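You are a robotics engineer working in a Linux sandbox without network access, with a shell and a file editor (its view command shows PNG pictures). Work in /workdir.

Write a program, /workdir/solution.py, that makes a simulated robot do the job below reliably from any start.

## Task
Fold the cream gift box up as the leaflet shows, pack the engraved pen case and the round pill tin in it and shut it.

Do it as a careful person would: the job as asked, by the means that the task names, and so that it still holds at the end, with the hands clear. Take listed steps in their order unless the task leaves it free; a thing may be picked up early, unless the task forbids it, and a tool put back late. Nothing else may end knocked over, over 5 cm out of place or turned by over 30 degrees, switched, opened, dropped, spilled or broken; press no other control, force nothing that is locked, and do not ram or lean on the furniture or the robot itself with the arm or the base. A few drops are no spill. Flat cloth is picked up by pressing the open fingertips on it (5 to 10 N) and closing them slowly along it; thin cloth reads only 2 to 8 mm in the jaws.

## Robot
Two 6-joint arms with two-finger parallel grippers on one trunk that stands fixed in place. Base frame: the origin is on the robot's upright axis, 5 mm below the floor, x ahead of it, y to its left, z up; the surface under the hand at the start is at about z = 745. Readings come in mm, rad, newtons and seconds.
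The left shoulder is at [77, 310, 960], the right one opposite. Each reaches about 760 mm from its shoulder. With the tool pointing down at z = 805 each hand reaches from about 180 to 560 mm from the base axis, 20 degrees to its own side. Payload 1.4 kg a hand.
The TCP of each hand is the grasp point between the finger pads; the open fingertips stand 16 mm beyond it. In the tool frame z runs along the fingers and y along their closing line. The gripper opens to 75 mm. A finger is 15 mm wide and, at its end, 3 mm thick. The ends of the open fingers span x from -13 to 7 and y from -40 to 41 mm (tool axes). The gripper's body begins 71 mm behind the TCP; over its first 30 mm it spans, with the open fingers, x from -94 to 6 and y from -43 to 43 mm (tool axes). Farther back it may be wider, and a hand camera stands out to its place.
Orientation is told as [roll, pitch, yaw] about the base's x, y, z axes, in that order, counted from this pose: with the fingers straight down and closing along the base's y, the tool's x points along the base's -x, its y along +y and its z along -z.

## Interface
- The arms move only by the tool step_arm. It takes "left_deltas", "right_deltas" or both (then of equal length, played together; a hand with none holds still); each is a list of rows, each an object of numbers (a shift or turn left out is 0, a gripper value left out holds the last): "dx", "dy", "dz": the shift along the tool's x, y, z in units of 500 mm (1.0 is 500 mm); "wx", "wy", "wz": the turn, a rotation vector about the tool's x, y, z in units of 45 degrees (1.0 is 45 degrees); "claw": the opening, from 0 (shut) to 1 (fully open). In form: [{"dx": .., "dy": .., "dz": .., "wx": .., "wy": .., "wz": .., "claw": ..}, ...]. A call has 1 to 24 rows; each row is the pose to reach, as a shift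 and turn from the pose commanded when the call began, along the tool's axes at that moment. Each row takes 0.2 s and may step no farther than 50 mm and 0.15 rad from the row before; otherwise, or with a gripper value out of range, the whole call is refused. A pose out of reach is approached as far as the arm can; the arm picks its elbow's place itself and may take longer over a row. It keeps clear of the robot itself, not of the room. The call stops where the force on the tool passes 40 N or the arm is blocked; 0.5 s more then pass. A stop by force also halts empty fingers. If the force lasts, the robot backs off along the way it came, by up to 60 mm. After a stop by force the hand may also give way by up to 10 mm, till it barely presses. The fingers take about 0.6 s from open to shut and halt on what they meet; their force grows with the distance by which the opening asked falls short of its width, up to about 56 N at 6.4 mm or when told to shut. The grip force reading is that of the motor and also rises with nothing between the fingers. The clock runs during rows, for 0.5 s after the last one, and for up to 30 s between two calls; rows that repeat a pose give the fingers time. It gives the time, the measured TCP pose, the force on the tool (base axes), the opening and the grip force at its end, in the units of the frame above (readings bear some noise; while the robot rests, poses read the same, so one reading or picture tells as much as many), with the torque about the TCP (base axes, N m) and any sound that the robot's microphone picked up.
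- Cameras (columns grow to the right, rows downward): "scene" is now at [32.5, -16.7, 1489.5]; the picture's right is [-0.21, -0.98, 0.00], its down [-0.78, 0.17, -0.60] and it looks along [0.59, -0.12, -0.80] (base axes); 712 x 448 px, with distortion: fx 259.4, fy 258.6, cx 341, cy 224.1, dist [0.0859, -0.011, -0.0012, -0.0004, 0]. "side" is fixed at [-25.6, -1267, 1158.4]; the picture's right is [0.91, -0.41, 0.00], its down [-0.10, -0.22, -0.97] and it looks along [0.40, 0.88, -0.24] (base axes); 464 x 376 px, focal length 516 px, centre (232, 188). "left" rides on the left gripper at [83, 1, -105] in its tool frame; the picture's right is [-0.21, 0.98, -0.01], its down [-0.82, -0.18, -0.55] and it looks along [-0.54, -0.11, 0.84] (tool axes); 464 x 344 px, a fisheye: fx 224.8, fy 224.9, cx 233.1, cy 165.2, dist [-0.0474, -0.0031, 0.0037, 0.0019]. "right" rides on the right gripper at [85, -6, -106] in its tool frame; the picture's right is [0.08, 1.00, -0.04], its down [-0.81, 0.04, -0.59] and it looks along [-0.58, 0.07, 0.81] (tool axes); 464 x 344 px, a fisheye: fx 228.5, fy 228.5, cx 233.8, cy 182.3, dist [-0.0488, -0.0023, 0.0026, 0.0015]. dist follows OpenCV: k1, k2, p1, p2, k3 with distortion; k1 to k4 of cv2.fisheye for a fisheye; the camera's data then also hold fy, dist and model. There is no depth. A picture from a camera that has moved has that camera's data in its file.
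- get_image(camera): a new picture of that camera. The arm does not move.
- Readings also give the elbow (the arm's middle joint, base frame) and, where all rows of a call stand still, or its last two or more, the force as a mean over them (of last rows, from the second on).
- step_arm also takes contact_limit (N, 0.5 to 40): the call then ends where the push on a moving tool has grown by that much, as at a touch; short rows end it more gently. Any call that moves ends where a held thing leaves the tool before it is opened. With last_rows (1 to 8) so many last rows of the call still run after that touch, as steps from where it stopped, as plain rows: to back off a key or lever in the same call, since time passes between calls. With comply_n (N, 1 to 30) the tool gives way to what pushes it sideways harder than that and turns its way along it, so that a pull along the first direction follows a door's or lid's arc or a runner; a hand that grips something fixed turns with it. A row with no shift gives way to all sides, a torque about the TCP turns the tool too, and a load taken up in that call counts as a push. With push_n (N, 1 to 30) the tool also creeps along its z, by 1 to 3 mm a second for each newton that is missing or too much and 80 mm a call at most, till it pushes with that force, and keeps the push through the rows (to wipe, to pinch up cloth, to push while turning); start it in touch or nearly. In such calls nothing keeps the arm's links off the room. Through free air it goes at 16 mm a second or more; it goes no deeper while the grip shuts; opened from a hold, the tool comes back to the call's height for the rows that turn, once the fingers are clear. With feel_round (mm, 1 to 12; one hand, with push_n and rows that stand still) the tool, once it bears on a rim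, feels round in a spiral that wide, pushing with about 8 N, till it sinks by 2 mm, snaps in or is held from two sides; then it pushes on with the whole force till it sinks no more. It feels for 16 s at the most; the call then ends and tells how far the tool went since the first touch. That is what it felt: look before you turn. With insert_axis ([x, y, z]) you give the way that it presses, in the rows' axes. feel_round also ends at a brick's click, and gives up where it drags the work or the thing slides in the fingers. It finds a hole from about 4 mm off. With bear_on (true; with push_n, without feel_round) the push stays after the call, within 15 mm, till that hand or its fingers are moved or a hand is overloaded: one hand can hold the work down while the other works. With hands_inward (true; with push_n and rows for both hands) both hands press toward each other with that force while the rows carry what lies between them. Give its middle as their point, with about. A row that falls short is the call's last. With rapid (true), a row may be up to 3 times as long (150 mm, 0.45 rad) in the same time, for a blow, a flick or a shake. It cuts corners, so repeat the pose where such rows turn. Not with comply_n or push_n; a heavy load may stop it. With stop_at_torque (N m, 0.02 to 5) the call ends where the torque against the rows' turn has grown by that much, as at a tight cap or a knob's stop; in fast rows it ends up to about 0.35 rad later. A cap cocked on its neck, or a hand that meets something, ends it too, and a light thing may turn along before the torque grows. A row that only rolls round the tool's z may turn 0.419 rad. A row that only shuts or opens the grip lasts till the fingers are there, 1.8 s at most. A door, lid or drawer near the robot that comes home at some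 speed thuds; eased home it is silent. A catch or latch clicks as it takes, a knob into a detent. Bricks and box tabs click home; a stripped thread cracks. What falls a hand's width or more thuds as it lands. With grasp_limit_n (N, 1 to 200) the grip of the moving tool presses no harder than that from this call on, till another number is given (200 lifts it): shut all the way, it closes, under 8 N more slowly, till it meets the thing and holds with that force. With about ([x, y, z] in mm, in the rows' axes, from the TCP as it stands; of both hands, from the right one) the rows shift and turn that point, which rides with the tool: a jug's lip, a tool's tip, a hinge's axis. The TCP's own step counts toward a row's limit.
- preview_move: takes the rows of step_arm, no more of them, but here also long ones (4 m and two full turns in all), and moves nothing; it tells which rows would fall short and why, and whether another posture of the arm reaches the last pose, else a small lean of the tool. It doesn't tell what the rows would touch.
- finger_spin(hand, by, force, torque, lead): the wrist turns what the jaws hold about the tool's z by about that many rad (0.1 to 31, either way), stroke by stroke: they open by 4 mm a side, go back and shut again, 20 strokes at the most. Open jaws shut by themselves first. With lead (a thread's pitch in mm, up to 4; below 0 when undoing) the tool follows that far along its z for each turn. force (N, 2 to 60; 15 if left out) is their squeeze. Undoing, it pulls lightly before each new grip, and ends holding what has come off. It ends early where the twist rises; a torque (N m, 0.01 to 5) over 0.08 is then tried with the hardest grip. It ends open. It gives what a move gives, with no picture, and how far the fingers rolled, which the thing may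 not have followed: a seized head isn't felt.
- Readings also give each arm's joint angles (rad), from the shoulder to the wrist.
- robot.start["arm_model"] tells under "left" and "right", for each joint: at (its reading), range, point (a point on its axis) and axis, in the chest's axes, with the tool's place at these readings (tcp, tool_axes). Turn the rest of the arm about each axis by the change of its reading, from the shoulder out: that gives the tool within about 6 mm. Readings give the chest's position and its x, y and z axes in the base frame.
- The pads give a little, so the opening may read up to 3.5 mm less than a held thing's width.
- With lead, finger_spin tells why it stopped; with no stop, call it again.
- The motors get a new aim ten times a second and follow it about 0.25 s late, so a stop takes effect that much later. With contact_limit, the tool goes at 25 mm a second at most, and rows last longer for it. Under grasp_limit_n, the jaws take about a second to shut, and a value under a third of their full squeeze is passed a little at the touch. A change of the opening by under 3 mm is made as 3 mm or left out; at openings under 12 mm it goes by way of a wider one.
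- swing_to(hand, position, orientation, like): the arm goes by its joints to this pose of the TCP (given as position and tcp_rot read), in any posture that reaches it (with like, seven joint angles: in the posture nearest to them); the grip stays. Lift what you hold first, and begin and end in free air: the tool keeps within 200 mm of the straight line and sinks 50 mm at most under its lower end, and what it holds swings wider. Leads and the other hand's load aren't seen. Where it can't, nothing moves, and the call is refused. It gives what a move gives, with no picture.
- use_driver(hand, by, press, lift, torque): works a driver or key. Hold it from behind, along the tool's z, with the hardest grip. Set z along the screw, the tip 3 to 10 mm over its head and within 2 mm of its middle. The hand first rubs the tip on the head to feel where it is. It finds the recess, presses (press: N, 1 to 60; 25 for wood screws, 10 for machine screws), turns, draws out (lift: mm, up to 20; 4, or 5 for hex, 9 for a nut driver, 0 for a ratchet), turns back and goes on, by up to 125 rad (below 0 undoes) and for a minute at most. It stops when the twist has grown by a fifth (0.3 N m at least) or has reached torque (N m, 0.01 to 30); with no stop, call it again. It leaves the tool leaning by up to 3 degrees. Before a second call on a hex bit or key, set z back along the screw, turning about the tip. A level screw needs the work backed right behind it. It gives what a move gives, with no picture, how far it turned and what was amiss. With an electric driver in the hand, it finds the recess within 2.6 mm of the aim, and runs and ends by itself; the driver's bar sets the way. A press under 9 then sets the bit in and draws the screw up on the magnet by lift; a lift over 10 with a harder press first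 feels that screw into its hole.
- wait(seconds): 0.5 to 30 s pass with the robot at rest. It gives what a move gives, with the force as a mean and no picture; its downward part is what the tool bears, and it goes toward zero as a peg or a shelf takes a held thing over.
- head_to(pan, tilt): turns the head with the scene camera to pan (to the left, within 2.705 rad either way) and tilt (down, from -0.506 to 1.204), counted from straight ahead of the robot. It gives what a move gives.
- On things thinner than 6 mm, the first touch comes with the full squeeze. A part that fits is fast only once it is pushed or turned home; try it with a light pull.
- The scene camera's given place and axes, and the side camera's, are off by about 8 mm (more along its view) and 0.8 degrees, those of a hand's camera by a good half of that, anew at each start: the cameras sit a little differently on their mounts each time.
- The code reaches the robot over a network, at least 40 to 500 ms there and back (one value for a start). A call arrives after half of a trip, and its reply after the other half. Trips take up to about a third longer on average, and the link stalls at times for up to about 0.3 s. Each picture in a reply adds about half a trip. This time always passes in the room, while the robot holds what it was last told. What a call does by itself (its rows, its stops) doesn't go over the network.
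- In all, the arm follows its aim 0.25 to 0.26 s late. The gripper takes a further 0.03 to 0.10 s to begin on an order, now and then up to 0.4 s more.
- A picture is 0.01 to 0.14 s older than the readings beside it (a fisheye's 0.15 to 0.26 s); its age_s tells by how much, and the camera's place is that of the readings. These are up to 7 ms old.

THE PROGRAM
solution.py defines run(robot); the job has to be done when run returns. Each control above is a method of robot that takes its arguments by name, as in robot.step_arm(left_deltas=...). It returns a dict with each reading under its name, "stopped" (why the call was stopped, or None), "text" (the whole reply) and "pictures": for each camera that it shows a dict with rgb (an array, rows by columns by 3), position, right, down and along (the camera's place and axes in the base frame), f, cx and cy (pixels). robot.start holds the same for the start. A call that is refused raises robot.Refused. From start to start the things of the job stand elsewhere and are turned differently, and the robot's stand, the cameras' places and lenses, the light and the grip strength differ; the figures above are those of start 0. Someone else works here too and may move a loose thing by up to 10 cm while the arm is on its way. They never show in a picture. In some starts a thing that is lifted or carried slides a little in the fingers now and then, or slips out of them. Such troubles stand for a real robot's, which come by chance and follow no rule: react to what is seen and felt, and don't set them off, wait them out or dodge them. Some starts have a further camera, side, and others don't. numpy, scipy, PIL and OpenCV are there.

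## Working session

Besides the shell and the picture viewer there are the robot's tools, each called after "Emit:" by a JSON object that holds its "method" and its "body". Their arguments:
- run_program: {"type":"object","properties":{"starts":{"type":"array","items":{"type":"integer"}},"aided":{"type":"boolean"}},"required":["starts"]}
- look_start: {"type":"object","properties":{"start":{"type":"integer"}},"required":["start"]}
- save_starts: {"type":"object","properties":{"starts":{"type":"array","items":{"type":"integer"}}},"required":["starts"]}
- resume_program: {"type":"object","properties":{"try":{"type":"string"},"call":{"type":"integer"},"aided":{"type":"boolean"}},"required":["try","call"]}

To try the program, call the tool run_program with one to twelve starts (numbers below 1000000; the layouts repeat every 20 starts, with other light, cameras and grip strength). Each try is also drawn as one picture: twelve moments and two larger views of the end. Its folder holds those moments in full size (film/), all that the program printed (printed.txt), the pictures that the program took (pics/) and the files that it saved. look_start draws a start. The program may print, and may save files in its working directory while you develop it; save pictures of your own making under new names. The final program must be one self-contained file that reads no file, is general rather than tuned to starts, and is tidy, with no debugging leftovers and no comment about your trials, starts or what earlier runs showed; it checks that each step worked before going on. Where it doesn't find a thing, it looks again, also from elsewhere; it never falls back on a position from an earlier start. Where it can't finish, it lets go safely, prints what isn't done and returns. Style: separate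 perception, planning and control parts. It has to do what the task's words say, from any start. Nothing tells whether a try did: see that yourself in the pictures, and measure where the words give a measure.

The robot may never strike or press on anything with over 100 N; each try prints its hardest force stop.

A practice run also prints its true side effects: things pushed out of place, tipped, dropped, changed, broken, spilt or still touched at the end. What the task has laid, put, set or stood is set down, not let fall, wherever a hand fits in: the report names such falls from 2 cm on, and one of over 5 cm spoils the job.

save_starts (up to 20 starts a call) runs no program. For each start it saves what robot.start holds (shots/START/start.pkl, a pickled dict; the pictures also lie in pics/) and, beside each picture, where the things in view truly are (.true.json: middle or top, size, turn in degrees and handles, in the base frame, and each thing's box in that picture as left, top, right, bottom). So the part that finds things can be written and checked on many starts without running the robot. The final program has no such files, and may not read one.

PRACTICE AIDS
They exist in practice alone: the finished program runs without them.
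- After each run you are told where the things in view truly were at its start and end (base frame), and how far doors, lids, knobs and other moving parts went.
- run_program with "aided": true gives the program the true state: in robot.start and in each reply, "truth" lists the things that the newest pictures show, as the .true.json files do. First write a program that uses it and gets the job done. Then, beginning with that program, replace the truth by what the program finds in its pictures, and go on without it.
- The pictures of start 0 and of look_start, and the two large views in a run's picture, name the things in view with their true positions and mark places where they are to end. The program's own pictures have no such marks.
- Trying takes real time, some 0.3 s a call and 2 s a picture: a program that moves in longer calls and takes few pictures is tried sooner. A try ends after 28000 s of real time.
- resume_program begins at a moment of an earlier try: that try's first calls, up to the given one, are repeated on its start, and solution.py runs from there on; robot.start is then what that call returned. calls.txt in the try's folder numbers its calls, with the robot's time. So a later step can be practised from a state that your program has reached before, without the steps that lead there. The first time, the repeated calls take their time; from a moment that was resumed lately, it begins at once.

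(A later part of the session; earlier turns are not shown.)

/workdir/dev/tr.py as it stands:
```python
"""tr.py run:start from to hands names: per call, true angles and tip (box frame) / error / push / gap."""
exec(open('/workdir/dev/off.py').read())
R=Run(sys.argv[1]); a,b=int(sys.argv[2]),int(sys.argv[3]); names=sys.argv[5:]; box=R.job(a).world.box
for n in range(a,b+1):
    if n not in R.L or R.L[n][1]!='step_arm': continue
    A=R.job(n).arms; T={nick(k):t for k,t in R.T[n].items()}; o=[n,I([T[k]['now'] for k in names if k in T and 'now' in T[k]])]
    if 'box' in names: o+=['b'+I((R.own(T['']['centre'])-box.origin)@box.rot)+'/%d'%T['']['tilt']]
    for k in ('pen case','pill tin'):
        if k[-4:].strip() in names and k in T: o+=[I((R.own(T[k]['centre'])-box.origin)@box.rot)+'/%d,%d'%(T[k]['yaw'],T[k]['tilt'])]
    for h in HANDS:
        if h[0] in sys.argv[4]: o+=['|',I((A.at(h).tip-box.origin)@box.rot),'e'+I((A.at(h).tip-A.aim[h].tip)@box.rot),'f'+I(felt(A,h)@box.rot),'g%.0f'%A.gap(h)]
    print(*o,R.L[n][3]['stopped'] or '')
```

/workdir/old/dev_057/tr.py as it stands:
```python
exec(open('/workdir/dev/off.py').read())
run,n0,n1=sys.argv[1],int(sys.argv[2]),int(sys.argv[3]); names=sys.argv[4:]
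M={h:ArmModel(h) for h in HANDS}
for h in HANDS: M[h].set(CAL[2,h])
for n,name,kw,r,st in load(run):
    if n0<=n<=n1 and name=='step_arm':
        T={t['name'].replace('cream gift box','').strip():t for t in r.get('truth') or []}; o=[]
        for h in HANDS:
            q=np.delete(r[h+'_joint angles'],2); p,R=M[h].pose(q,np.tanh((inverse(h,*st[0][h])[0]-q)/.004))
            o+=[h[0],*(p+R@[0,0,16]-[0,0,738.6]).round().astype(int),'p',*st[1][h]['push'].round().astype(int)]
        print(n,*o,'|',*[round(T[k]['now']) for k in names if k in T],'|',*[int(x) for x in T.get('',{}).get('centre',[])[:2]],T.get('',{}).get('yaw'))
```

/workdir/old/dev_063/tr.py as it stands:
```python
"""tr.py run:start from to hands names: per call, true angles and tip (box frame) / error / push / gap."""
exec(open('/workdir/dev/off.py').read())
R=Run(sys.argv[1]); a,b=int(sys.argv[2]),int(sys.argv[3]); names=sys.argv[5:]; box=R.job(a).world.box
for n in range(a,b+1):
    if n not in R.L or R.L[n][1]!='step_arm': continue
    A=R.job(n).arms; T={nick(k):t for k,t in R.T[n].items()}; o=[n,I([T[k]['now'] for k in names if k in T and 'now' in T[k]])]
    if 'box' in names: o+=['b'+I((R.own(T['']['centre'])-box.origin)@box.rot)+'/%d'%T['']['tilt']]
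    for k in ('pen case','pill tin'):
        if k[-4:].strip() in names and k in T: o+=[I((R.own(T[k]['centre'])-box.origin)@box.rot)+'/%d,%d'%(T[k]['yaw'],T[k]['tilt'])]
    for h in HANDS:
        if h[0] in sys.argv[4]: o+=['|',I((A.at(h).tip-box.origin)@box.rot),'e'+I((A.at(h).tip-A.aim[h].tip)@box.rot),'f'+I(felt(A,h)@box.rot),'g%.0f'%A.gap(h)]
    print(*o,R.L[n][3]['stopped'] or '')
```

Emit:
{"method": "run_program", "body": {"starts": [21,24,26,28,30,31,33,35,36,38], "aided": true}}

```text
start 21: the program ran to its end; ended at 1680 s after 672 calls; force stops 0; side effects: none; picture: runs/081_start21/film.png
truly, at the start (base frame, mm): cream gift box middle [377.0, -3.0, 738.0], turned -165.0 degrees; engraved pen case middle [360.0, -444.0, 747.0], turned -81.0 degrees; cream gift box inside top [377.0, -4.0, 740.0], turned -165.0 degrees; round pill tin middle [403.0, 318.0, 747.0], turned 134.0 degrees; cream gift box right lid wing middle [318.0, -252.0, 738.0], turned to 0.0 degrees (shut 90.0, open 0.0); cream gift box right back ear middle [279.0, -146.0, 738.0], turned to 0.0 degrees (shut 90.0, open 0.0); cream gift box lid middle [434.0, -217.0, 738.0], turned to 0.0 degrees (shut 90.0, open 0.0); cream gift box back wall middle [406.0, -113.0, 738.0], turned to -0.0 degrees (shut 90.0, open 0.0); cream gift box lid flap middle [461.0, -318.0, 738.0], turned to 0.0 degrees (shut 90.0, open 0.0); cream gift box right front ear middle [219.0, 75.0, 738.0], turned to -0.0 degrees (shut 90.0, open 0.0); cream gift box right side middle [249.0, -37.0, 738.0], turned to 0.0 degrees (shut 90.0, open 0.0); cream gift box wall top middle [340.0, 135.0, 738.0], turned to -0.0 degrees (shut 90.0, open 0.0); cream gift box inner wall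 middle [332.0, 163.0, 738.0], turned to -0.0 degrees (shut 90.0, open 0.0); cream gift box front wall middle [347.0, 107.0, 738.0], turned to -0.0 degrees (shut 90.0, open 0.0); cream gift box left lid wing middle [553.0, -189.0, 738.0], turned to 0.0 degrees (shut 90.0, open 0.0); cream gift box left back ear middle [534.0, -78.0, 738.0], turned to 0.0 degrees (shut 90.0, open 0.0)
truly, at the end (base frame, mm): cream gift box middle [371.0, 29.0, 738.0], turned -175.0 degrees; engraved pen case middle [372.0, -11.0, 750.0], turned 5.0 degrees; cream gift box inside top [372.0, 28.0, 740.0], turned -175.0 degrees; round pill tin middle [367.0, 61.0, 750.0], turned 141.0 degrees; cream gift box wall top middle [363.0, 113.0, 791.0], turned to 81.7 degrees (shut 90.0, open 0.0)
truly, parts that move: cream gift box right lid wing turns from 90 (shut) to 0 (open) degrees: 0 at the start, 0 to 172 on the way, 97.5 at the end; cream gift box right back ear turns from 90 (shut) to 0 (open) degrees: 0 at the start, -15.4 to 156.3 on the way, 89.8 at the end; cream gift box lid turns from 90 (shut) to 0 (open) degrees: 0 at the start, -1.8 to 94.5 on the way, 94.5 at the end; cream gift box back wall turns from 90 (shut) to 0 (open) degrees: -0 at the start, -0.7 to 90.5 on the way, 87.8 at the end; cream gift box lid flap turns from 90 (shut) to 0 (open) degrees: 0 at the start, 0 to 99.8 on the way, 85.2 at the end; cream gift box right front ear turns from 90 (shut) to 0 (open) degrees: -0 at the start, -18.9 to 156.8 on the way, 89.6 at the end; cream gift box right side turns from 90 (shut) to 0 (open) degrees: 0 at the start, 0 to 142.9 on the way, 89.7 at the end; cream gift box wall top turns from 90 (shut) to 0 (open) degrees: -0 at the start, -0.3 to 100.2 on the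 way, 81.7 at the end

start 24: the program ran to its end; ended at 1923 s after 744 calls; force stops 0; side effects: none; picture: runs/081_start24/film.png
truly, at the start (base frame, mm): cream gift box middle [389.0, -77.0, 739.0], turned -175.0 degrees; engraved pen case middle [273.0, -472.0, 747.0], turned -135.0 degrees; cream gift box inside top [389.0, -79.0, 740.0], turned -175.0 degrees; round pill tin middle [594.0, 244.0, 747.0], turned 17.0 degrees; cream gift box lid middle [409.0, -309.0, 739.0], turned to 0.0 degrees (shut 90.0, open 0.0); cream gift box back wall middle [399.0, -196.0, 739.0], turned to -0.0 degrees (shut 90.0, open 0.0); cream gift box right lid wing middle [290.0, -323.0, 739.0], turned to 0.0 degrees (shut 90.0, open 0.0); cream gift box right back ear middle [269.0, -206.0, 739.0], turned to 0.0 degrees (shut 90.0, open 0.0); cream gift box lid flap middle [418.0, -418.0, 739.0], turned to 0.0 degrees (shut 90.0, open 0.0); cream gift box left lid wing middle [528.0, -303.0, 739.0], turned to 0.0 degrees (shut 90.0, open 0.0); cream gift box left back ear middle [529.0, -184.0, 739.0], turned to 0.0 degrees (shut 90.0, open 0.0); cream gift box right side middle [259.0, -89.0, 739.0], turned to 0.0 degrees (shut 90.0, open 0.0); cream gift box left side middle [519.0, -66.0, 739.0], turned to 0.0 degrees (shut 90.0, open 0.0); cream gift box front wall middle [379.0, 41.0, 739.0], turned to -0.0 degrees (shut 90.0, open 0.0); cream gift box right front ear middle [249.0, 31.0, 739.0], turned to -0.0 degrees (shut 90.0, open 0.0); cream gift box wall top middle [376.0, 71.0, 739.0], turned to -0.0 degrees (shut 90.0, open 0.0)
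truly, at the end (base frame, mm): cream gift box middle [452.0, 49.0, 739.0], turned 173.0 degrees; engraved pen case middle [440.0, 7.0, 750.0], turned 173.0 degrees; cream gift box inside top [451.0, 48.0, 740.0], turned 173.0 degrees; round pill tin middle [453.0, 79.0, 750.0], turned -21.0 degrees; cream gift box wall top middle [463.0, 138.0, 792.0], turned to 80.9 degrees (shut 90.0, open 0.0); cream gift box right front ear middle [391.0, 147.0, 765.0], turned to 89.6 degrees (shut 90.0, open 0.0)
truly, parts that move: cream gift box lid turns from 90 (shut) to 0 (open) degrees: 0 at the start, -2.3 to 94.4 on the way, 94.4 at the end; cream gift box back wall turns from 90 (shut) to 0 (open) degrees: -0 at the start, -1.3 to 90.5 on the way, 87.8 at the end; cream gift box right lid wing turns from 90 (shut) to 0 (open) degrees: 0 at the start, 0 to 168.5 on the way, 96.4 at the end; cream gift box right back ear turns from 90 (shut) to 0 (open) degrees: 0 at the start, -16.7 to 156.6 on the way, 89.5 at the end; cream gift box lid flap turns from 90 (shut) to 0 (open) degrees: 0 at the start, 0 to 113.5 on the way, 85.5 at the end; cream gift box left lid wing turns from 90 (shut) to 0 (open) degrees: 0 at the start, 0 to 168.2 on the way, 96.8 at the end; cream gift box left back ear turns from 90 (shut) to 0 (open) degrees: 0 at the start, -11.1 to 156.7 on the way, 89.5 at the end; cream gift box right side turns from 90 (shut) to 0 (open) degrees: 0 at the start, 0 to 143.3 on the way, 89.6 at the end

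start 26: the program ran to its end; ended at 1653 s after 697 calls; force stops 0; side effects: none; picture: runs/081_start26/film.png
truly, at the start (base frame, mm): cream gift box middle [422.0, -38.0, 739.0], turned 157.0 degrees; engraved pen case middle [460.0, -385.0, 748.0], turned -101.0 degrees; cream gift box inside top [422.0, -39.0, 741.0], turned 157.0 degrees; round pill tin middle [635.0, 330.0, 748.0], turned -44.0 degrees; cream gift box right back ear middle [276.0, -87.0, 739.0], turned to 0.0 degrees (shut 90.0, open 0.0); cream gift box right front ear middle [358.0, 103.0, 739.0], turned to -0.0 degrees (shut 90.0, open 0.0); cream gift box back wall middle [381.0, -133.0, 739.0], turned to -0.0 degrees (shut 90.0, open 0.0); cream gift box right lid wing middle [245.0, -186.0, 739.0], turned to 0.0 degrees (shut 90.0, open 0.0); cream gift box lid middle [341.0, -224.0, 739.0], turned to -0.0 degrees (shut 90.0, open 0.0); cream gift box right side middle [317.0, 8.0, 739.0], turned to 0.0 degrees (shut 90.0, open 0.0); cream gift box inner wall middle [486.0, 109.0, 739.0], turned to -0.0 degrees (shut 90.0, open 0.0); cream gift box wall top middle [475.0, 84.0, 739.0], turned to -0.0 degrees (shut 90.0, open 0.0); cream gift box front wall middle [464.0, 58.0, 739.0], turned to -0.0 degrees (shut 90.0, open 0.0); cream gift box lid flap middle [304.0, -311.0, 739.0], turned to 0.0 degrees (shut 90.0, open 0.0); cream gift box left back ear middle [486.0, -178.0, 739.0], turned to 0.0 degrees (shut 90.0, open 0.0); cream gift box left lid wing middle [436.0, -269.0, 739.0], turned to 0.0 degrees (shut 90.0, open 0.0)
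truly, at the end (base frame, mm): cream gift box middle [385.0, 69.0, 739.0], turned -176.0 degrees; engraved pen case middle [385.0, 35.0, 751.0], turned -176.0 degrees; cream gift box inside top [385.0, 68.0, 741.0], turned -176.0 degrees; round pill tin middle [381.0, 93.0, 751.0], turned -130.0 degrees; cream gift box wall top middle [380.0, 145.0, 789.0], turned to 80.8 degrees (shut 90.0, open 0.0); cream gift box front wall middle [379.0, 148.0, 764.0], turned to 89.5 degrees (shut 90.0, open 0.0); cream gift box left front ear middle [442.0, 149.0, 764.0], turned to 89.6 degrees (shut 90.0, open 0.0)
truly, parts that move: cream gift box right back ear turns from 90 (shut) to 0 (open) degrees: 0 at the start, -21.6 to 156.4 on the way, 89.9 at the end; cream gift box right front ear turns from 90 (shut) to 0 (open) degrees: -0 at the start, -21.6 to 156.8 on the way, 89.6 at the end; cream gift box back wall turns from 90 (shut) to 0 (open) degrees: -0 at the start, -1.5 to 90.5 on the way, 87.7 at the end; cream gift box right lid wing turns from 90 (shut) to 0 (open) degrees: 0 at the start, 0 to 164.8 on the way, 93.7 at the end; cream gift box lid turns from 90 (shut) to 0 (open) degrees: -0 at the start, -0 to 94.9 on the way, 94.9 at the end; cream gift box right side turns from 90 (shut) to 0 (open) degrees: 0 at the start, 0 to 143.8 on the way, 89.6 at the end; cream gift box inner wall turns from 90 (shut) to 0 (open) degrees: -0 at the start, -0 to 109.1 on the way, 98.3 at the end; cream gift box wall top turns from 90 (shut) to 0 (open) degrees: -0 at the start, -1.2 to 102.6 on the way, 80.8 at the end

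start 28: the program ran to its end; ended at 1803 s after 788 calls; force stops 1, the hardest at 52 N; side effects: none; picture: runs/081_start28/film.png
truly, at the start (base frame, mm): cream gift box middle [479.0, 101.0, 732.0], turned -163.0 degrees; engraved pen case middle [406.0, -266.0, 741.0], turned -13.0 degrees; cream gift box inside top [480.0, 100.0, 734.0], turned -163.0 degrees; round pill tin middle [687.0, 258.0, 740.0], turned 152.0 degrees; cream gift box right lid wing middle [434.0, -150.0, 732.0], turned to 0.0 degrees (shut 90.0, open 0.0); cream gift box right back ear middle [391.0, -45.0, 732.0], turned to 0.0 degrees (shut 90.0, open 0.0); cream gift box right front ear middle [322.0, 176.0, 732.0], turned to -0.0 degrees (shut 90.0, open 0.0); cream gift box wall top middle [437.0, 237.0, 732.0], turned to -0.0 degrees (shut 90.0, open 0.0); cream gift box front wall middle [445.0, 211.0, 732.0], turned to -0.0 degrees (shut 90.0, open 0.0); cream gift box inner wall middle [429.0, 263.0, 732.0], turned to -0.0 degrees (shut 90.0, open 0.0); cream gift box right side middle [357.0, 64.0, 732.0], turned to 0.0 degrees (shut 90.0, open 0.0); cream gift box lid middle [545.0, -112.0, 732.0], turned to 0.0 degrees (shut 90.0, open 0.0); cream gift box back wall middle [513.0, -8.0, 732.0], turned to -0.0 degrees (shut 90.0, open 0.0); cream gift box lid flap middle [576.0, -212.0, 732.0], turned to 0.0 degrees (shut 90.0, open 0.0); cream gift box left front ear middle [566.0, 252.0, 732.0], turned to -0.0 degrees (shut 90.0, open 0.0); cream gift box left side middle [601.0, 139.0, 732.0], turned to 0.0 degrees (shut 90.0, open 0.0)
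truly, at the end (base frame, mm): cream gift box middle [444.0, 105.0, 732.0], turned 179.0 degrees; engraved pen case middle [443.0, 63.0, 744.0], turned -1.0 degrees; cream gift box inside top [444.0, 103.0, 734.0], turned 179.0 degrees; round pill tin middle [446.0, 132.0, 743.0], turned 151.0 degrees; cream gift box wall top middle [445.0, 192.0, 781.0], turned to 80.8 degrees (shut 90.0, open 0.0); cream gift box right front ear middle [373.0, 193.0, 757.0], turned to 89.6 degrees (shut 90.0, open 0.0); cream gift box front wall middle [445.0, 195.0, 757.0], turned to 89.5 degrees (shut 90.0, open 0.0); cream gift box inner wall middle [445.0, 188.0, 758.0], turned to 98.3 degrees (shut 90.0, open 0.0); cream gift box lid flap middle [445.0, 184.0, 754.0], turned to 85.0 degrees (shut 90.0, open 0.0); cream gift box left front ear middle [517.0, 190.0, 756.0], turned to 89.6 degrees (shut 90.0, open 0.0)
truly, parts that move: cream gift box right lid wing turns from 90 (shut) to 0 (open) degrees: 0 at the start, 0 to 163 on the way, 92.5 at the end; cream gift box right back ear turns from 90 (shut) to 0 (open) degrees: 0 at the start, -17.4 to 156.4 on the way, 89.7 at the end; cream gift box right front ear turns from 90 (shut) to 0 (open) degrees: -0 at the start, -17.4 to 157 on the way, 89.6 at the end; cream gift box wall top turns from 90 (shut) to 0 (open) degrees: -0 at the start, -1.5 to 103.4 on the way, 80.8 at the end; cream gift box front wall turns from 90 (shut) to 0 (open) degrees: -0 at the start, -1.2 to 91.1 on the way, 89.5 at the end; cream gift box inner wall turns from 90 (shut) to 0 (open) degrees: -0 at the start, -0 to 108.3 on the way, 98.3 at the end; cream gift box right side turns from 90 (shut) to 0 (open) degrees: 0 at the start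, 0 to 142.3 on the way, 89.6 at the end; cream gift box lid turns from 90 (shut) to 0 (open) degrees: 0 at the start, -2.3 to 94.7 on the way, 94.7 at the end

start 30: the program ran to its end; ended at 1510 s after 674 calls; force stops 0; side effects: none; picture: runs/081_start30/film.png
truly, at the start (base frame, mm): cream gift box middle [330.0, 62.0, 737.0], turned 169.0 degrees; engraved pen case middle [503.0, -383.0, 746.0], turned -63.0 degrees; cream gift box inside top [329.0, 60.0, 739.0], turned 169.0 degrees; round pill tin middle [405.0, 443.0, 746.0], turned -128.0 degrees; cream gift box front wall middle [353.0, 180.0, 737.0], turned to -0.0 degrees (shut 90.0, open 0.0); cream gift box right front ear middle [238.0, 202.0, 737.0], turned to -0.0 degrees (shut 90.0, open 0.0); cream gift box wall top middle [359.0, 208.0, 737.0], turned to -0.0 degrees (shut 90.0, open 0.0); cream gift box inner wall middle [364.0, 235.0, 737.0], turned to -0.0 degrees (shut 90.0, open 0.0); cream gift box right side middle [214.0, 85.0, 737.0], turned to 0.0 degrees (shut 90.0, open 0.0); cream gift box left front ear middle [468.0, 156.0, 737.0], turned to -0.0 degrees (shut 90.0, open 0.0); cream gift box left side middle [445.0, 39.0, 737.0], turned to 0.0 degrees (shut 90.0, open 0.0); cream gift box lid flap middle [263.0, -277.0, 737.0], turned to 0.0 degrees (shut 90.0, open 0.0); cream gift box back wall middle [306.0, -56.0, 737.0], turned to -0.0 degrees (shut 90.0, open 0.0); cream gift box right back ear middle [191.0, -33.0, 737.0], turned to 0.0 degrees (shut 90.0, open 0.0); cream gift box left back ear middle [422.0, -78.0, 737.0], turned to 0.0 degrees (shut 90.0, open 0.0); cream gift box left lid wing middle [389.0, -193.0, 737.0],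 turned to 0.0 degrees (shut 90.0, open 0.0)
truly, at the end (base frame, mm): cream gift box middle [368.0, 48.0, 737.0], turned 179.0 degrees; engraved pen case middle [364.0, 4.0, 749.0], turned -1.0 degrees; cream gift box inside top [368.0, 46.0, 739.0], turned 179.0 degrees; round pill tin middle [365.0, 80.0, 749.0], turned -129.0 degrees; cream gift box wall top middle [370.0, 140.0, 788.0], turned to 80.3 degrees (shut 90.0, open 0.0); cream gift box front wall middle [370.0, 143.0, 763.0], turned to 89.5 degrees (shut 90.0, open 0.0); cream gift box inner wall middle [370.0, 136.0, 764.0], turned to 98.8 degrees (shut 90.0, open 0.0); cream gift box left front ear middle [435.0, 138.0, 763.0], turned to 89.6 degrees (shut 90.0, open 0.0)
truly, parts that move: cream gift box front wall turns from 90 (shut) to 0 (open) degrees: -0 at the start, -0.4 to 90.8 on the way, 89.5 at the end; cream gift box right front ear turns from 90 (shut) to 0 (open) degrees: -0 at the start, -17.2 to 156.5 on the way, 89.6 at the end; cream gift box wall top turns from 90 (shut) to 0 (open) degrees: -0 at the start, -1.2 to 101 on the way, 80.3 at the end; cream gift box inner wall turns from 90 (shut) to 0 (open) degrees: -0 at the start, -0 to 108.9 on the way, 98.8 at the end; cream gift box right side turns from 90 (shut) to 0 (open) degrees: 0 at the start, 0 to 143.5 on the way, 89.6 at the end; cream gift box left front ear turns from 90 (shut) to 0 (open) degrees: -0 at the start, -12.5 to 156.5 on the way, 89.6 at the end; cream gift box left side turns from 90 (shut) to 0 (open) degrees: 0 at the start, 0 to 140.4 on the way, 89.6 at the end; cream gift box lid flap turns from 90 (shut) to 0 (open) degrees: 0 at the start, 0 to 104 on the way, 85.3 at the end

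start 31: the program ran to its end; ended at 1544 s after 677 calls; force stops 0; side effects: none; picture: runs/081_start31/film.png
truly, at the start (base frame, mm): cream gift box middle [435.0, -7.0, 745.0], turned 152.0 degrees; engraved pen case middle [516.0, -359.0, 753.0], turned -171.0 degrees; cream gift box inside top [434.0, -9.0, 746.0], turned 152.0 degrees; round pill tin middle [591.0, 289.0, 753.0], turned -37.0 degrees; cream gift box right front ear middle [386.0, 152.0, 745.0], turned to -0.0 degrees (shut 90.0, open 0.0); cream gift box right side middle [331.0, 49.0, 745.0], turned to 0.0 degrees (shut 90.0, open 0.0); cream gift box lid middle [328.0, -206.0, 745.0], turned to 0.0 degrees (shut 90.0, open 0.0); cream gift box right lid wing middle [232.0, -158.0, 745.0], turned to 0.0 degrees (shut 90.0, open 0.0); cream gift box back wall middle [380.0, -109.0, 745.0], turned to -0.0 degrees (shut 90.0, open 0.0); cream gift box right back ear middle [277.0, -53.0, 745.0], turned to 0.0 degrees (shut 90.0, open 0.0); cream gift box lid flap middle [278.0, -299.0, 745.0], turned to 0.0 degrees (shut 90.0, open 0.0); cream gift box front wall middle [489.0, 95.0, 745.0], turned to -0.0 degrees (shut 90.0, open 0.0); cream gift box left lid wing middle [421.0, -259.0, 745.0], turned to 0.0 degrees (shut 90.0, open 0.0); cream gift box wall top middle [502.0, 118.0, 745.0], turned to -0.0 degrees (shut 90.0, open 0.0); cream gift box left back ear middle [484.0, -164.0, 745.0], turned to 0.0 degrees (shut 90.0, open 0.0); cream gift box inner wall middle [515.0, 142.0, 745.0], turned to 0.0 degrees (shut 90.0, open 0.0)
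truly, at the end (base frame, mm): cream gift box middle [379.0, 48.0, 745.0], turned -171.0 degrees; engraved pen case middle [380.0, 6.0, 756.0], turned -172.0 degrees; cream gift box inside top [380.0, 46.0, 746.0], turned -171.0 degrees; round pill tin middle [374.0, 77.0, 756.0], turned -117.0 degrees; cream gift box wall top middle [366.0, 135.0, 793.0], turned to 80.7 degrees (shut 90.0, open 0.0); cream gift box left front ear middle [430.0, 145.0, 768.0], turned to 89.6 degrees (shut 90.0, open 0.0); cream gift box front wall middle [366.0, 138.0, 769.0], turned to 89.5 degrees (shut 90.0, open 0.0); cream gift box inner wall middle [367.0, 131.0, 770.0], turned to 98.3 degrees (shut 90.0, open 0.0); cream gift box lid flap middle [367.0, 127.0, 766.0], turned to 85.1 degrees (shut 90.0, open 0.0)
truly, parts that move: cream gift box right front ear turns from 90 (shut) to 0 (open) degrees: -0 at the start, -21.2 to 157.2 on the way, 89.6 at the end; cream gift box right side turns from 90 (shut) to 0 (open) degrees: 0 at the start, 0 to 143.7 on the way, 89.6 at the end; cream gift box lid turns from 90 (shut) to 0 (open) degrees: 0 at the start, -2.3 to 94.6 on the way, 94.6 at the end; cream gift box right lid wing turns from 90 (shut) to 0 (open) degrees: 0 at the start, 0 to 172 on the way, 97.1 at the end; cream gift box back wall turns from 90 (shut) to 0 (open) degrees: -0 at the start, -0.9 to 90.5 on the way, 87.5 at the end; cream gift box right back ear turns from 90 (shut) to 0 (open) degrees: 0 at the start, -21.2 to 156.8 on the way, 89.7 at the end; cream gift box lid flap turns from 90 (shut) to 0 (open) degrees: 0 at the start, 0 to 100 on the way, 85.1 at the end; cream gift box front wall turns from 90 (shut) to 0 (open) degrees: -0 at the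 start, -1.1 to 90.8 on the way, 89.5 at the end

start 33: the program ran to its end; ended at 1688 s after 695 calls; force stops 0; side effects: none; picture: runs/081_start33/film.png
truly, at the start (base frame, mm): cream gift box middle [387.0, 42.0, 739.0], turned 161.0 degrees; engraved pen case middle [414.0, -369.0, 748.0], turned -3.0 degrees; cream gift box inside top [387.0, 41.0, 741.0], turned 161.0 degrees; round pill tin middle [481.0, 361.0, 747.0], turned -28.0 degrees; cream gift box lid flap middle [284.0, -253.0, 739.0], turned to 0.0 degrees (shut 90.0, open 0.0); cream gift box left lid wing middle [416.0, -198.0, 739.0], turned to 0.0 degrees (shut 90.0, open 0.0); cream gift box lid middle [317.0, -159.0, 739.0], turned to 0.0 degrees (shut 90.0, open 0.0); cream gift box right lid wing middle [215.0, -127.0, 739.0], turned to 0.0 degrees (shut 90.0, open 0.0); cream gift box right front ear middle [312.0, 182.0, 739.0], turned to -0.0 degrees (shut 90.0, open 0.0); cream gift box inner wall middle [443.0, 202.0, 739.0], turned to -0.0 degrees (shut 90.0, open 0.0); cream gift box wall top middle [434.0, 174.0, 739.0], turned to -0.0 degrees (shut 90.0, open 0.0)
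truly, at the end (base frame, mm): cream gift box middle [368.0, 45.0, 739.0], turned -170.0 degrees; engraved pen case middle [376.0, 9.0, 751.0], turned 10.0 degrees; cream gift box inside top [369.0, 44.0, 741.0], turned -170.0 degrees; round pill tin middle [363.0, 74.0, 750.0], turned -20.0 degrees; cream gift box wall top middle [355.0, 123.0, 794.0], turned to 80.4 degrees (shut 90.0, open 0.0)
truly, parts that move: cream gift box lid flap turns from 90 (shut) to 0 (open) degrees: 0 at the start, 0 to 114 on the way, 86.2 at the end; cream gift box left lid wing turns from 90 (shut) to 0 (open) degrees: 0 at the start, 0 to 172 on the way, 98.7 at the end; cream gift box lid turns from 90 (shut) to 0 (open) degrees: 0 at the start, -2.5 to 93.8 on the way, 93.8 at the end; cream gift box right lid wing turns from 90 (shut) to 0 (open) degrees: 0 at the start, 0 to 172 on the way, 98.6 at the end; cream gift box right front ear turns from 90 (shut) to 0 (open) degrees: -0 at the start, -21.8 to 156.5 on the way, 89.6 at the end; cream gift box inner wall turns from 90 (shut) to 0 (open) degrees: -0 at the start, -0 to 108.9 on the way, 98.7 at the end; cream gift box wall top turns from 90 (shut) to 0 (open) degrees: -0 at the start, -1.1 to 99.6 on the way, 80.4 at the end; cream gift box front wall turns from 90 (shut) to 0 (open) degrees: -0 at the start, -0.4 to 90.9 on the way, 89.6 at the end

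start 35: the program ran to its end; ended at 1627 s after 680 calls; force stops 0; side effects: none; picture: runs/081_start35/film.png
truly, at the start (base frame, mm): cream gift box middle [444.0, -12.0, 742.0], turned 165.0 degrees; engraved pen case middle [352.0, -460.0, 750.0], turned 52.0 degrees; cream gift box inside top [444.0, -14.0, 743.0], turned 165.0 degrees; round pill tin middle [488.0, 357.0, 750.0], turned 110.0 degrees; cream gift box right front ear middle [351.0, 140.0, 742.0], turned to -0.0 degrees (shut 90.0, open 0.0); cream gift box right side middle [319.0, 21.0, 742.0], turned to 0.0 degrees (shut 90.0, open 0.0); cream gift box front wall middle [475.0, 105.0, 742.0], turned to -0.0 degrees (shut 90.0, open 0.0); cream gift box wall top middle [483.0, 133.0, 742.0], turned to -0.0 degrees (shut 90.0, open 0.0); cream gift box inner wall middle [490.0, 160.0, 742.0], turned to 0.0 degrees (shut 90.0, open 0.0); cream gift box lid flap middle [355.0, -349.0, 742.0], turned to 0.0 degrees (shut 90.0, open 0.0); cream gift box right back ear middle [289.0, -96.0, 742.0], turned to 0.0 degrees (shut 90.0, open 0.0); cream gift box back wall middle [413.0, -129.0, 742.0], turned to -0.0 degrees (shut 90.0, open 0.0); cream gift box left front ear middle [600.0, 74.0, 742.0], turned to -0.0 degrees (shut 90.0, open 0.0); cream gift box left side middle [569.0, -45.0, 742.0], turned to 0.0 degrees (shut 90.0, open 0.0); cream gift box lid middle [384.0, -241.0, 742.0], turned to 0.0 degrees (shut 90.0, open 0.0); cream gift box left lid wing middle [498.0, -275.0, 742.0], turned to 0.0 degrees (shut 90.0, open 0.0)
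truly, at the end (base frame, mm): cream gift box middle [444.0, 31.0, 742.0], turned 177.0 degrees; engraved pen case middle [446.0, -13.0, 753.0], turned -3.0 degrees; cream gift box inside top [444.0, 29.0, 743.0], turned 177.0 degrees; round pill tin middle [443.0, 63.0, 753.0], turned 107.0 degrees; cream gift box wall top middle [450.0, 124.0, 793.0], turned to 81.4 degrees (shut 90.0, open 0.0)
truly, parts that move: cream gift box right front ear turns from 90 (shut) to 0 (open) degrees: -0 at the start, -22.4 to 157 on the way, 89.6 at the end; cream gift box right side turns from 90 (shut) to 0 (open) degrees: 0 at the start, 0 to 144.2 on the way, 89.6 at the end; cream gift box front wall turns from 90 (shut) to 0 (open) degrees: -0 at the start, -1.7 to 90.7 on the way, 89.5 at the end; cream gift box wall top turns from 90 (shut) to 0 (open) degrees: -0 at the start, -0.4 to 105.8 on the way, 81.4 at the end; cream gift box inner wall turns from 90 (shut) to 0 (open) degrees: 0 at the start, 0 to 99.2 on the way, 97.8 at the end; cream gift box lid flap turns from 90 (shut) to 0 (open) degrees: 0 at the start, 0 to 104.5 on the way, 85.3 at the end; cream gift box right back ear turns from 90 (shut) to 0 (open) degrees: 0 at the start, -22.5 to 156.6 on the way, 89.7 at the end; cream gift box back wall turns from 90 (shut) to 0 (open) degrees: -0 at the start, -0.4 to 90.5 on the way, 87.7 at the end

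start 36: the program ran to its end; ended at 1501 s after 670 calls; force stops 0; side effects: none; picture: runs/081_start36/film.png
truly, at the start (base frame, mm): cream gift box middle [332.0, 33.0, 748.0], turned -146.0 degrees; engraved pen case middle [336.0, -359.0, 756.0], turned -16.0 degrees; cream gift box inside top [333.0, 31.0, 749.0], turned -146.0 degrees; round pill tin middle [483.0, 320.0, 756.0], turned 128.0 degrees; cream gift box right back ear middle [292.0, -126.0, 748.0], turned to 0.0 degrees (shut 90.0, open 0.0); cream gift box front wall middle [271.0, 125.0, 748.0], turned to -0.0 degrees (shut 90.0, open 0.0); cream gift box wall top middle [255.0, 148.0, 748.0], turned to -0.0 degrees (shut 90.0, open 0.0); cream gift box inner wall middle [239.0, 172.0, 748.0], turned to -0.0 degrees (shut 90.0, open 0.0); cream gift box back wall middle [393.0, -59.0, 748.0], turned to -0.0 degrees (shut 90.0, open 0.0); cream gift box left front ear middle [371.0, 192.0, 748.0], turned to -0.0 degrees (shut 90.0, open 0.0); cream gift box right lid wing middle [361.0, -211.0, 748.0], turned to 0.0 degrees (shut 90.0, open 0.0); cream gift box right side middle [231.0, -34.0, 748.0], turned to 0.0 degrees (shut 90.0, open 0.0); cream gift box left side middle [433.0, 100.0, 748.0], turned to 0.0 degrees (shut 90.0, open 0.0); cream gift box lid middle [452.0, -147.0, 748.0], turned to 0.0 degrees (shut 90.0, open 0.0); cream gift box right front ear middle [170.0, 58.0, 748.0], turned to -0.0 degrees (shut 90.0, open 0.0); cream gift box left back ear middle [493.0, 8.0, 748.0], turned to 0.0 degrees (shut 90.0, open 0.0)
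truly, at the end (base frame, mm): cream gift box middle [379.0, 60.0, 748.0], turned 180.0 degrees; engraved pen case middle [377.0, 20.0, 759.0], turned -1.0 degrees; cream gift box inside top [379.0, 59.0, 749.0], turned 180.0 degrees; round pill tin middle [379.0, 89.0, 759.0], turned 128.0 degrees; cream gift box wall top middle [379.0, 142.0, 799.0], turned to 81.1 degrees (shut 90.0, open 0.0); cream gift box front wall middle [379.0, 146.0, 773.0], turned to 89.5 degrees (shut 90.0, open 0.0); cream gift box inner wall middle [379.0, 139.0, 774.0], turned to 98.0 degrees (shut 90.0, open 0.0); cream gift box left front ear middle [445.0, 142.0, 773.0], turned to 89.6 degrees (shut 90.0, open 0.0); cream gift box lid flap middle [379.0, 134.0, 771.0], turned to 85.0 degrees (shut 90.0, open 0.0)
truly, parts that move: cream gift box right back ear turns from 90 (shut) to 0 (open) degrees: 0 at the start, -21.8 to 156.8 on the way, 89.8 at the end; cream gift box front wall turns from 90 (shut) to 0 (open) degrees: -0 at the start, -1.3 to 90.7 on the way, 89.5 at the end; cream gift box wall top turns from 90 (shut) to 0 (open) degrees: -0 at the start, -0.5 to 105.6 on the way, 81.1 at the end; cream gift box inner wall turns from 90 (shut) to 0 (open) degrees: -0 at the start, -0 to 108.8 on the way, 98 at the end; cream gift box back wall turns from 90 (shut) to 0 (open) degrees: -0 at the start, -1.1 to 90.5 on the way, 87.7 at the end; cream gift box left front ear turns from 90 (shut) to 0 (open) degrees: -0 at the start, -23.1 to 156.2 on the way, 89.6 at the end; cream gift box right lid wing turns from 90 (shut) to 0 (open) degrees: 0 at the start, 0 to 166.2 on the way, 93.5 at the end; cream gift box right side turns from 90 (shut) to 0 (open) degrees: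 0 at the start, 0 to 144 on the way, 89.7 at the end

start 38: the program ran to its end; ended at 1658 s after 745 calls; force stops 0; side effects: none; picture: runs/081_start38/film.png
truly, at the start (base frame, mm): cream gift box middle [354.0, 124.0, 748.0], turned 169.0 degrees; engraved pen case middle [241.0, -335.0, 757.0], turned 54.0 degrees; cream gift box inside top [354.0, 123.0, 750.0], turned 169.0 degrees; round pill tin middle [372.0, 451.0, 757.0], turned 94.0 degrees; cream gift box inner wall middle [386.0, 288.0, 748.0], turned to -0.0 degrees (shut 90.0, open 0.0); cream gift box wall top middle [380.0, 259.0, 748.0], turned to -0.0 degrees (shut 90.0, open 0.0); cream gift box front wall middle [375.0, 230.0, 748.0], turned to -0.0 degrees (shut 90.0, open 0.0); cream gift box right front ear middle [250.0, 254.0, 748.0], turned to -0.0 degrees (shut 90.0, open 0.0); cream gift box left front ear middle [500.0, 206.0, 748.0], turned to -0.0 degrees (shut 90.0, open 0.0); cream gift box right side middle [230.0, 148.0, 748.0], turned to 0.0 degrees (shut 90.0, open 0.0); cream gift box lid flap middle [296.0, -177.0, 748.0], turned to 0.0 degrees (shut 90.0, open 0.0); cream gift box left side middle [479.0, 100.0, 748.0], turned to 0.0 degrees (shut 90.0, open 0.0); cream gift box back wall middle [334.0, 19.0, 748.0], turned to -0.0 degrees (shut 90.0, open 0.0); cream gift box right back ear middle [209.0, 44.0, 748.0], turned to 0.0 degrees (shut 90.0, open 0.0); cream gift box left back ear middle [459.0, -5.0, 748.0], turned to 0.0 degrees (shut 90.0, open 0.0); cream gift box lid middle [315.0, -81.0, 748.0], turned to 0.0 degrees (shut 90.0, open 0.0)
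truly, at the end (base frame, mm): cream gift box middle [371.0, 92.0, 748.0], turned -178.0 degrees; cream gift box inside top [371.0, 90.0, 750.0], turned -178.0 degrees; round pill tin middle [367.0, 124.0, 760.0], turned 65.0 degrees; cream gift box wall top middle [368.0, 169.0, 802.0], turned to 81.9 degrees (shut 90.0, open 0.0); cream gift box front wall middle [367.0, 172.0, 775.0], turned to 89.5 degrees (shut 90.0, open 0.0); cream gift box left front ear middle [438.0, 172.0, 775.0], turned to 89.6 degrees (shut 90.0, open 0.0); cream gift box inner wall middle [368.0, 165.0, 776.0], turned to 97.3 degrees (shut 90.0, open 0.0); cream gift box lid flap middle [368.0, 161.0, 773.0], turned to 85.1 degrees (shut 90.0, open 0.0); cream gift box right front ear middle [297.0, 166.0, 775.0], turned to 89.6 degrees (shut 90.0, open 0.0)
truly, parts that move: cream gift box inner wall turns from 90 (shut) to 0 (open) degrees: -0 at the start, -0 to 108.6 on the way, 97.3 at the end; cream gift box wall top turns from 90 (shut) to 0 (open) degrees: -0 at the start, -0.6 to 104 on the way, 81.9 at the end; cream gift box front wall turns from 90 (shut) to 0 (open) degrees: -0 at the start, -0.2 to 91 on the way, 89.5 at the end; cream gift box right front ear turns from 90 (shut) to 0 (open) degrees: -0 at the start, -12.7 to 156.8 on the way, 89.6 at the end; cream gift box left front ear turns from 90 (shut) to 0 (open) degrees: -0 at the start, -12.1 to 156.7 on the way, 89.6 at the end; cream gift box right side turns from 90 (shut) to 0 (open) degrees: 0 at the start, 0 to 142.1 on the way, 89.7 at the end; cream gift box lid flap turns from 90 (shut) to 0 (open) degrees: 0 at the start, 0 to 108.2 on the way, 85.1 at the end; cream gift box left side turns from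 90 (shut) to 0 (open) degrees: 0 at the start, 0 to 140.4 on the way, 89.7 at the end
```

```bash
cd /workdir/dev && bash odd 10; python ck.py 081 | cut -c1-140
```

```text
== 081_start21
cal [213 175 52] [376 2 734] 16 97998678977999779885789557997 #106 see case [0 -1] see tin [3 1] 
[turn:fe->385,58,1] <pen case>375,-495> see case/r [-2 1] see case [2 -6] -> #242
The box is folded, packed and shut t=1680 cpu=70 moves 3 lifts 6
== 081_start24
cal [207 185 53] [392 -84 738] 4 98899868954898989788668998997 #108 see case [5 -2] see tin [-4 4] 
[rais:s+>338,19,12] <pen case>375,-565> see case/r [-3 -4] see case [4 -2] -> #198
turn:fe- l21/25 -> s-=85~73 fe-=90^157 #294
lift:inner l18 -> inner=7^24 #362
lift:inner l18 -> inner=13^33 #379
-> poserr[0 2.9] #744
The box is folded, packed and shut t=1922 cpu=83 moves 7 lifts 7
== 081_start26
cal [178 158 49 ] [426 -35 737] -23 89789896654456489669397557565 #105 see case [4 1] see tin [-1 1] 
turn:be+ r5/25 -> be+=89^157~104 #281
turn:be- l18/25 -> be-=89^156~109 #301
lift:inner l17 -> inner=10^28 #320
lift:inner l17 -> inner=17^40~13 #337
raise_front l25/7 -> front=43^87~39 top=-1^7~5 inner=13^26 be+=77^89~103 #362
raise_back r25/18 -> back=20^68~23 lid=5^24~0 be+=88~102 #503
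put_:pen case r15 put_:pill tin l25 shut r25/25 see case [4 1] <pen case>391,37> see case/r [4 5] STOP#585(8 (right): the held thing) see case NO see case [4 1] -> #595
<pen case>391,37> see case/r [4 3] see case [1 1] -> #610
<pen case>391,36> see case/l [1 1] see case [0 0] -> #623
see tin [-1 1] <pill tin>386,97> see tin/l [-2 0] STOP#629(the thing is not between the fingers) see tin NO see tin [3 2] -> #639
The box is folded, packed and shut t=1652 cpu=70 moves 2 lifts 7
== 081_start28
cal [206 179 48] [473 103 734] 17 95998875788999776767799999767 #103 see case [1 -1] see tin [-1 -2] 
[lift:s+>407,154,1] <pen case>445,-355> see case/r [-1 1] see case [-4 3] -> #166
lift:s+ l25 -> s+=5^23 #201
lift:s+ l25 -> s+=17^39 #222
lift:inner l16 -> inner=8^25 #372
lift:inner l16 STOP#381(3 (left): the force on th) -> inner=6 at 342,101,-3 #389
lift:inner l15 -> inner=14^34~10 #409
lift:w+ r25 -> w+=16^36~10 #508
lift:w+ r25 -> w+=25^52~17 #527
The box is folded, packed and shut t=1803 cpu=80 moves 6 lifts 10
== 081_start30
cal [185 190 50] [330 61 733] -11 67997679954365556555995578623 #107 see case [3 0] see tin [1 3] 
lift:inner l18 -> inner=9^28 #328
lift:inner l18 -> inner=16^38 #344
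The box is folded, packed and shut t=1510 cpu=69 moves 2 lifts 7
== 081_start31
cal [189 184 47] [426 -6 740] -28 89959766465799768596577966766 #108 see case [6 -2] see tin [-1 0] 
lift:inner l15 -> inner=9^27 #319
lift:inner l15 -> inner=15^36 #336
put_:pen case r25 put_:pill tin l25 shut r16/25 see case [21 -4] <pen case>378,6> see case/r [5 0] see case [0 3] -> #618
The box is folded, packed and shut t=1543 cpu=71 moves 3 lifts 7
== 081_start33
cal [181 165 53] [390 45 737] -19 98976998988986788886978988577 #107 see case [1 -1] see tin [-4 3] 
[crease_top>none] crease_top l5/25 -> front=35^47 top=56^100 #363
fold:flap r25/25 -> base=-28 flap=56^101 poserr[-2.4 9.4] #613
The box is folded, packed and shut t=1687 cpu=83 moves 6 lifts 6
== 081_start35
cal [207 191 50] [439 -13 742] -15 98988398787676487961876699996 #106 see case [1 -5] see tin [1 -1] 
The box is folded, packed and shut t=1627 cpu=71 moves 5 lifts 6
== 081_start36
cal [191 170 50] [329 29 746] 33 88887878775745987887667678877 #106 see case [2 0] see tin [4 4] 
-> lid=95 poserr[0.1 2.7] #670
The box is folded, packed and shut t=1501 cpu=76 moves 5 lifts 6
== 081_start38
cal [201 161 53 ] [362 117 739] -12 88565899767669997896998998989 #106 see case [2 -2] see tin [0 3] 
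turn:be- l25/25 STOP#310(out of reach) STOP#311(out of reach) STOP#312(out of reach) -> be-=-5 at 377,75,2 #321
turn:be- l24/25 -> be-=88^156 #341
put_:pen case r22 put_:pill tin l25 shut r25/25 see case [2 -2] <pen case>340,-355> see case/r [-2 -2] STOP#608(5 (right): the held thing) see case NO see case [1 -3] -> #618
<pen case>340,-355> see case/r [-1 -1] see case [3 -2] -> #631
<pen case>379,42> see case/r [-1 -2] see case [-3 1] -> #646
see case [-3 1] see tin [3 3] shut r25/25 -> back=86~40 lid=68^82~51 flap=62^108 #694
shut r25/25 -> back=88 lid=95 flap=85^108 #734
The box is folded, packed and shut t=1658 cpu=88 moves 3 lifts 6
081:21 ['56^100~51'] 97:25.4 84:19.6 80:17.2 78:16.6 72:5.9 77:6.0 80:5.9!! 82:7.1 .
081:24 ['58^105~55'] 97:26.1 83:19.9 82:19.1 80:18.5 70:5.9 79:5.9 80:5.9!! 80:7.1 .
081:26 ['57^103~61'] 96:24.9 83:18.6 80:17.5 79:16.7 71:5.9 74:6.0 80:6.0!! 81:7.2
081:28 ['57^103~53'] 73:12.8 72:5.9 . 73:5.9 74:6.0 80:5.9 .!! 81:7.2 .
081:30 ['56^101'] 96:24.8 78:15.9 71:5.9 71:6.0 72:6.0 74:6.0 80:5.9!! 80:7.1 .
081:31 ['55^100'] 97:24.9 84:19.1 80:16.9 80:16.6 71:6.0 74:6.0 80:6.0!! 81:7.1 .
081:33 [] 96:24.9 70:7.4 72:5.9 . 72:6.0 75:6.0 79:5.9 80:5.9!! 80:7.1
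081:35 ['59^106~69'] 91:22.1 80:7.2 81:6.0!! 81:7.1 .
081:36 ['58^106'] 97:25.2 84:18.9 71:5.9 72:5.9 . 77:6.0 80:5.9!! 81:7.1 .
081:38 ['57^104'] 96:24.2 78:16.6 72:6.0 72:5.9 72:6.0 74:6.0 80:5.9!! 81:7.0 .
```

```bash
cd /workdir/dev && python tr.py 081:38 670 686 lr back lid flap w+ w- | cut -c1-130
```

```text
670 28,0,55,98,98 | 0,86,32 e0,0,0 f0,0,0 g0 | 0,-243,78 e0,0,-1 f0,0,0 g0 
671 80,7,55,98,98 | -1,86,31 e-1,0,0 f0,-1,0 g0 | -1,-100,179 e-1,15,93 f-1,1,0 g0 
672 84,6,55,98,98 | -1,86,31 e-1,0,0 f0,-1,0 g0 | 2,-114,89 e2,1,3 f0,1,0 g65 
673 90,52,55,98,98 | 0,84,31 e0,1,0 f0,-2,0 g0 | -1,-60,68 e-1,-1,3 f0,3,-4 g62 
674 90,53,55,98,98 | -1,116,152 e-1,77,-10 f0,0,1 g43 | 0,-59,67 e0,-1,2 f0,1,-2 g62 
675 90,53,55,98,98 | 0,38,159 e0,-1,-3 f0,0,1 g43 | 0,-59,67 e0,-1,2 f0,1,-2 g62 
676 90,53,55,98,98 | -1,38,146 e-1,-2,-4 f0,0,1 g43 | -1,-59,68 e-1,0,3 f0,1,-1 g61 
677 90,66,55,98,98 | -3,62,104 e-3,-2,-1 f0,1,0 g43 | 0,-59,68 e0,0,3 f0,1,-1 g62 
678 90,68,68,98,98 | -1,62,97 e-1,4,-2 f0,-1,-1 g43 | -1,-59,67 e-1,1,2 f1,2,0 g62 
679 90,70,90,98,98 | -1,52,90 e-1,4,-4 f0,-3,-1 g43 | 1,-59,67 e1,2,3 f0,3,0 g62 
680 90,71,108,98,98 | -1,43,87 e-1,3,-4 f0,-5,-2 g44 | 1,-60,68 e1,2,3 f0,4,0 g62 
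681 90,71,108,98,98 | -1,43,88 e-1,3,-4 f0,-5,-2 g44 | 1,-60,68 e1,2,3 f0,4,0 g62 
682 89,74,108,98,98 | -1,44,83 e-1,3,-3 f0,-4,0 g44 | 1,-60,68 e1,2,3 f0,4,0 g62 
683 89,76,108,98,98 | -1,45,78 e-1,3,-2 f0,-4,0 g44 | 1,-60,68 e1,2,3 f0,4,0 g62 
684 88,80,108,98,98 | -1,46,73 e-1,2,-1 f0,-4,0 g44 | 1,-61,67 e1,1,3 f0,4,-1 g62 
685 88,82,108,98,98 | -1,46,67 e-1,2,-2 f0,-4,1 g44 | 1,-61,67 e1,1,3 f0,4,-1 g62 
686 86,77,90,98,98 | 1,54,78 e1,-10,3 f0,1,-3 g66 | 0,-58,68 e0,3,3 f0,1,0 g61 
```

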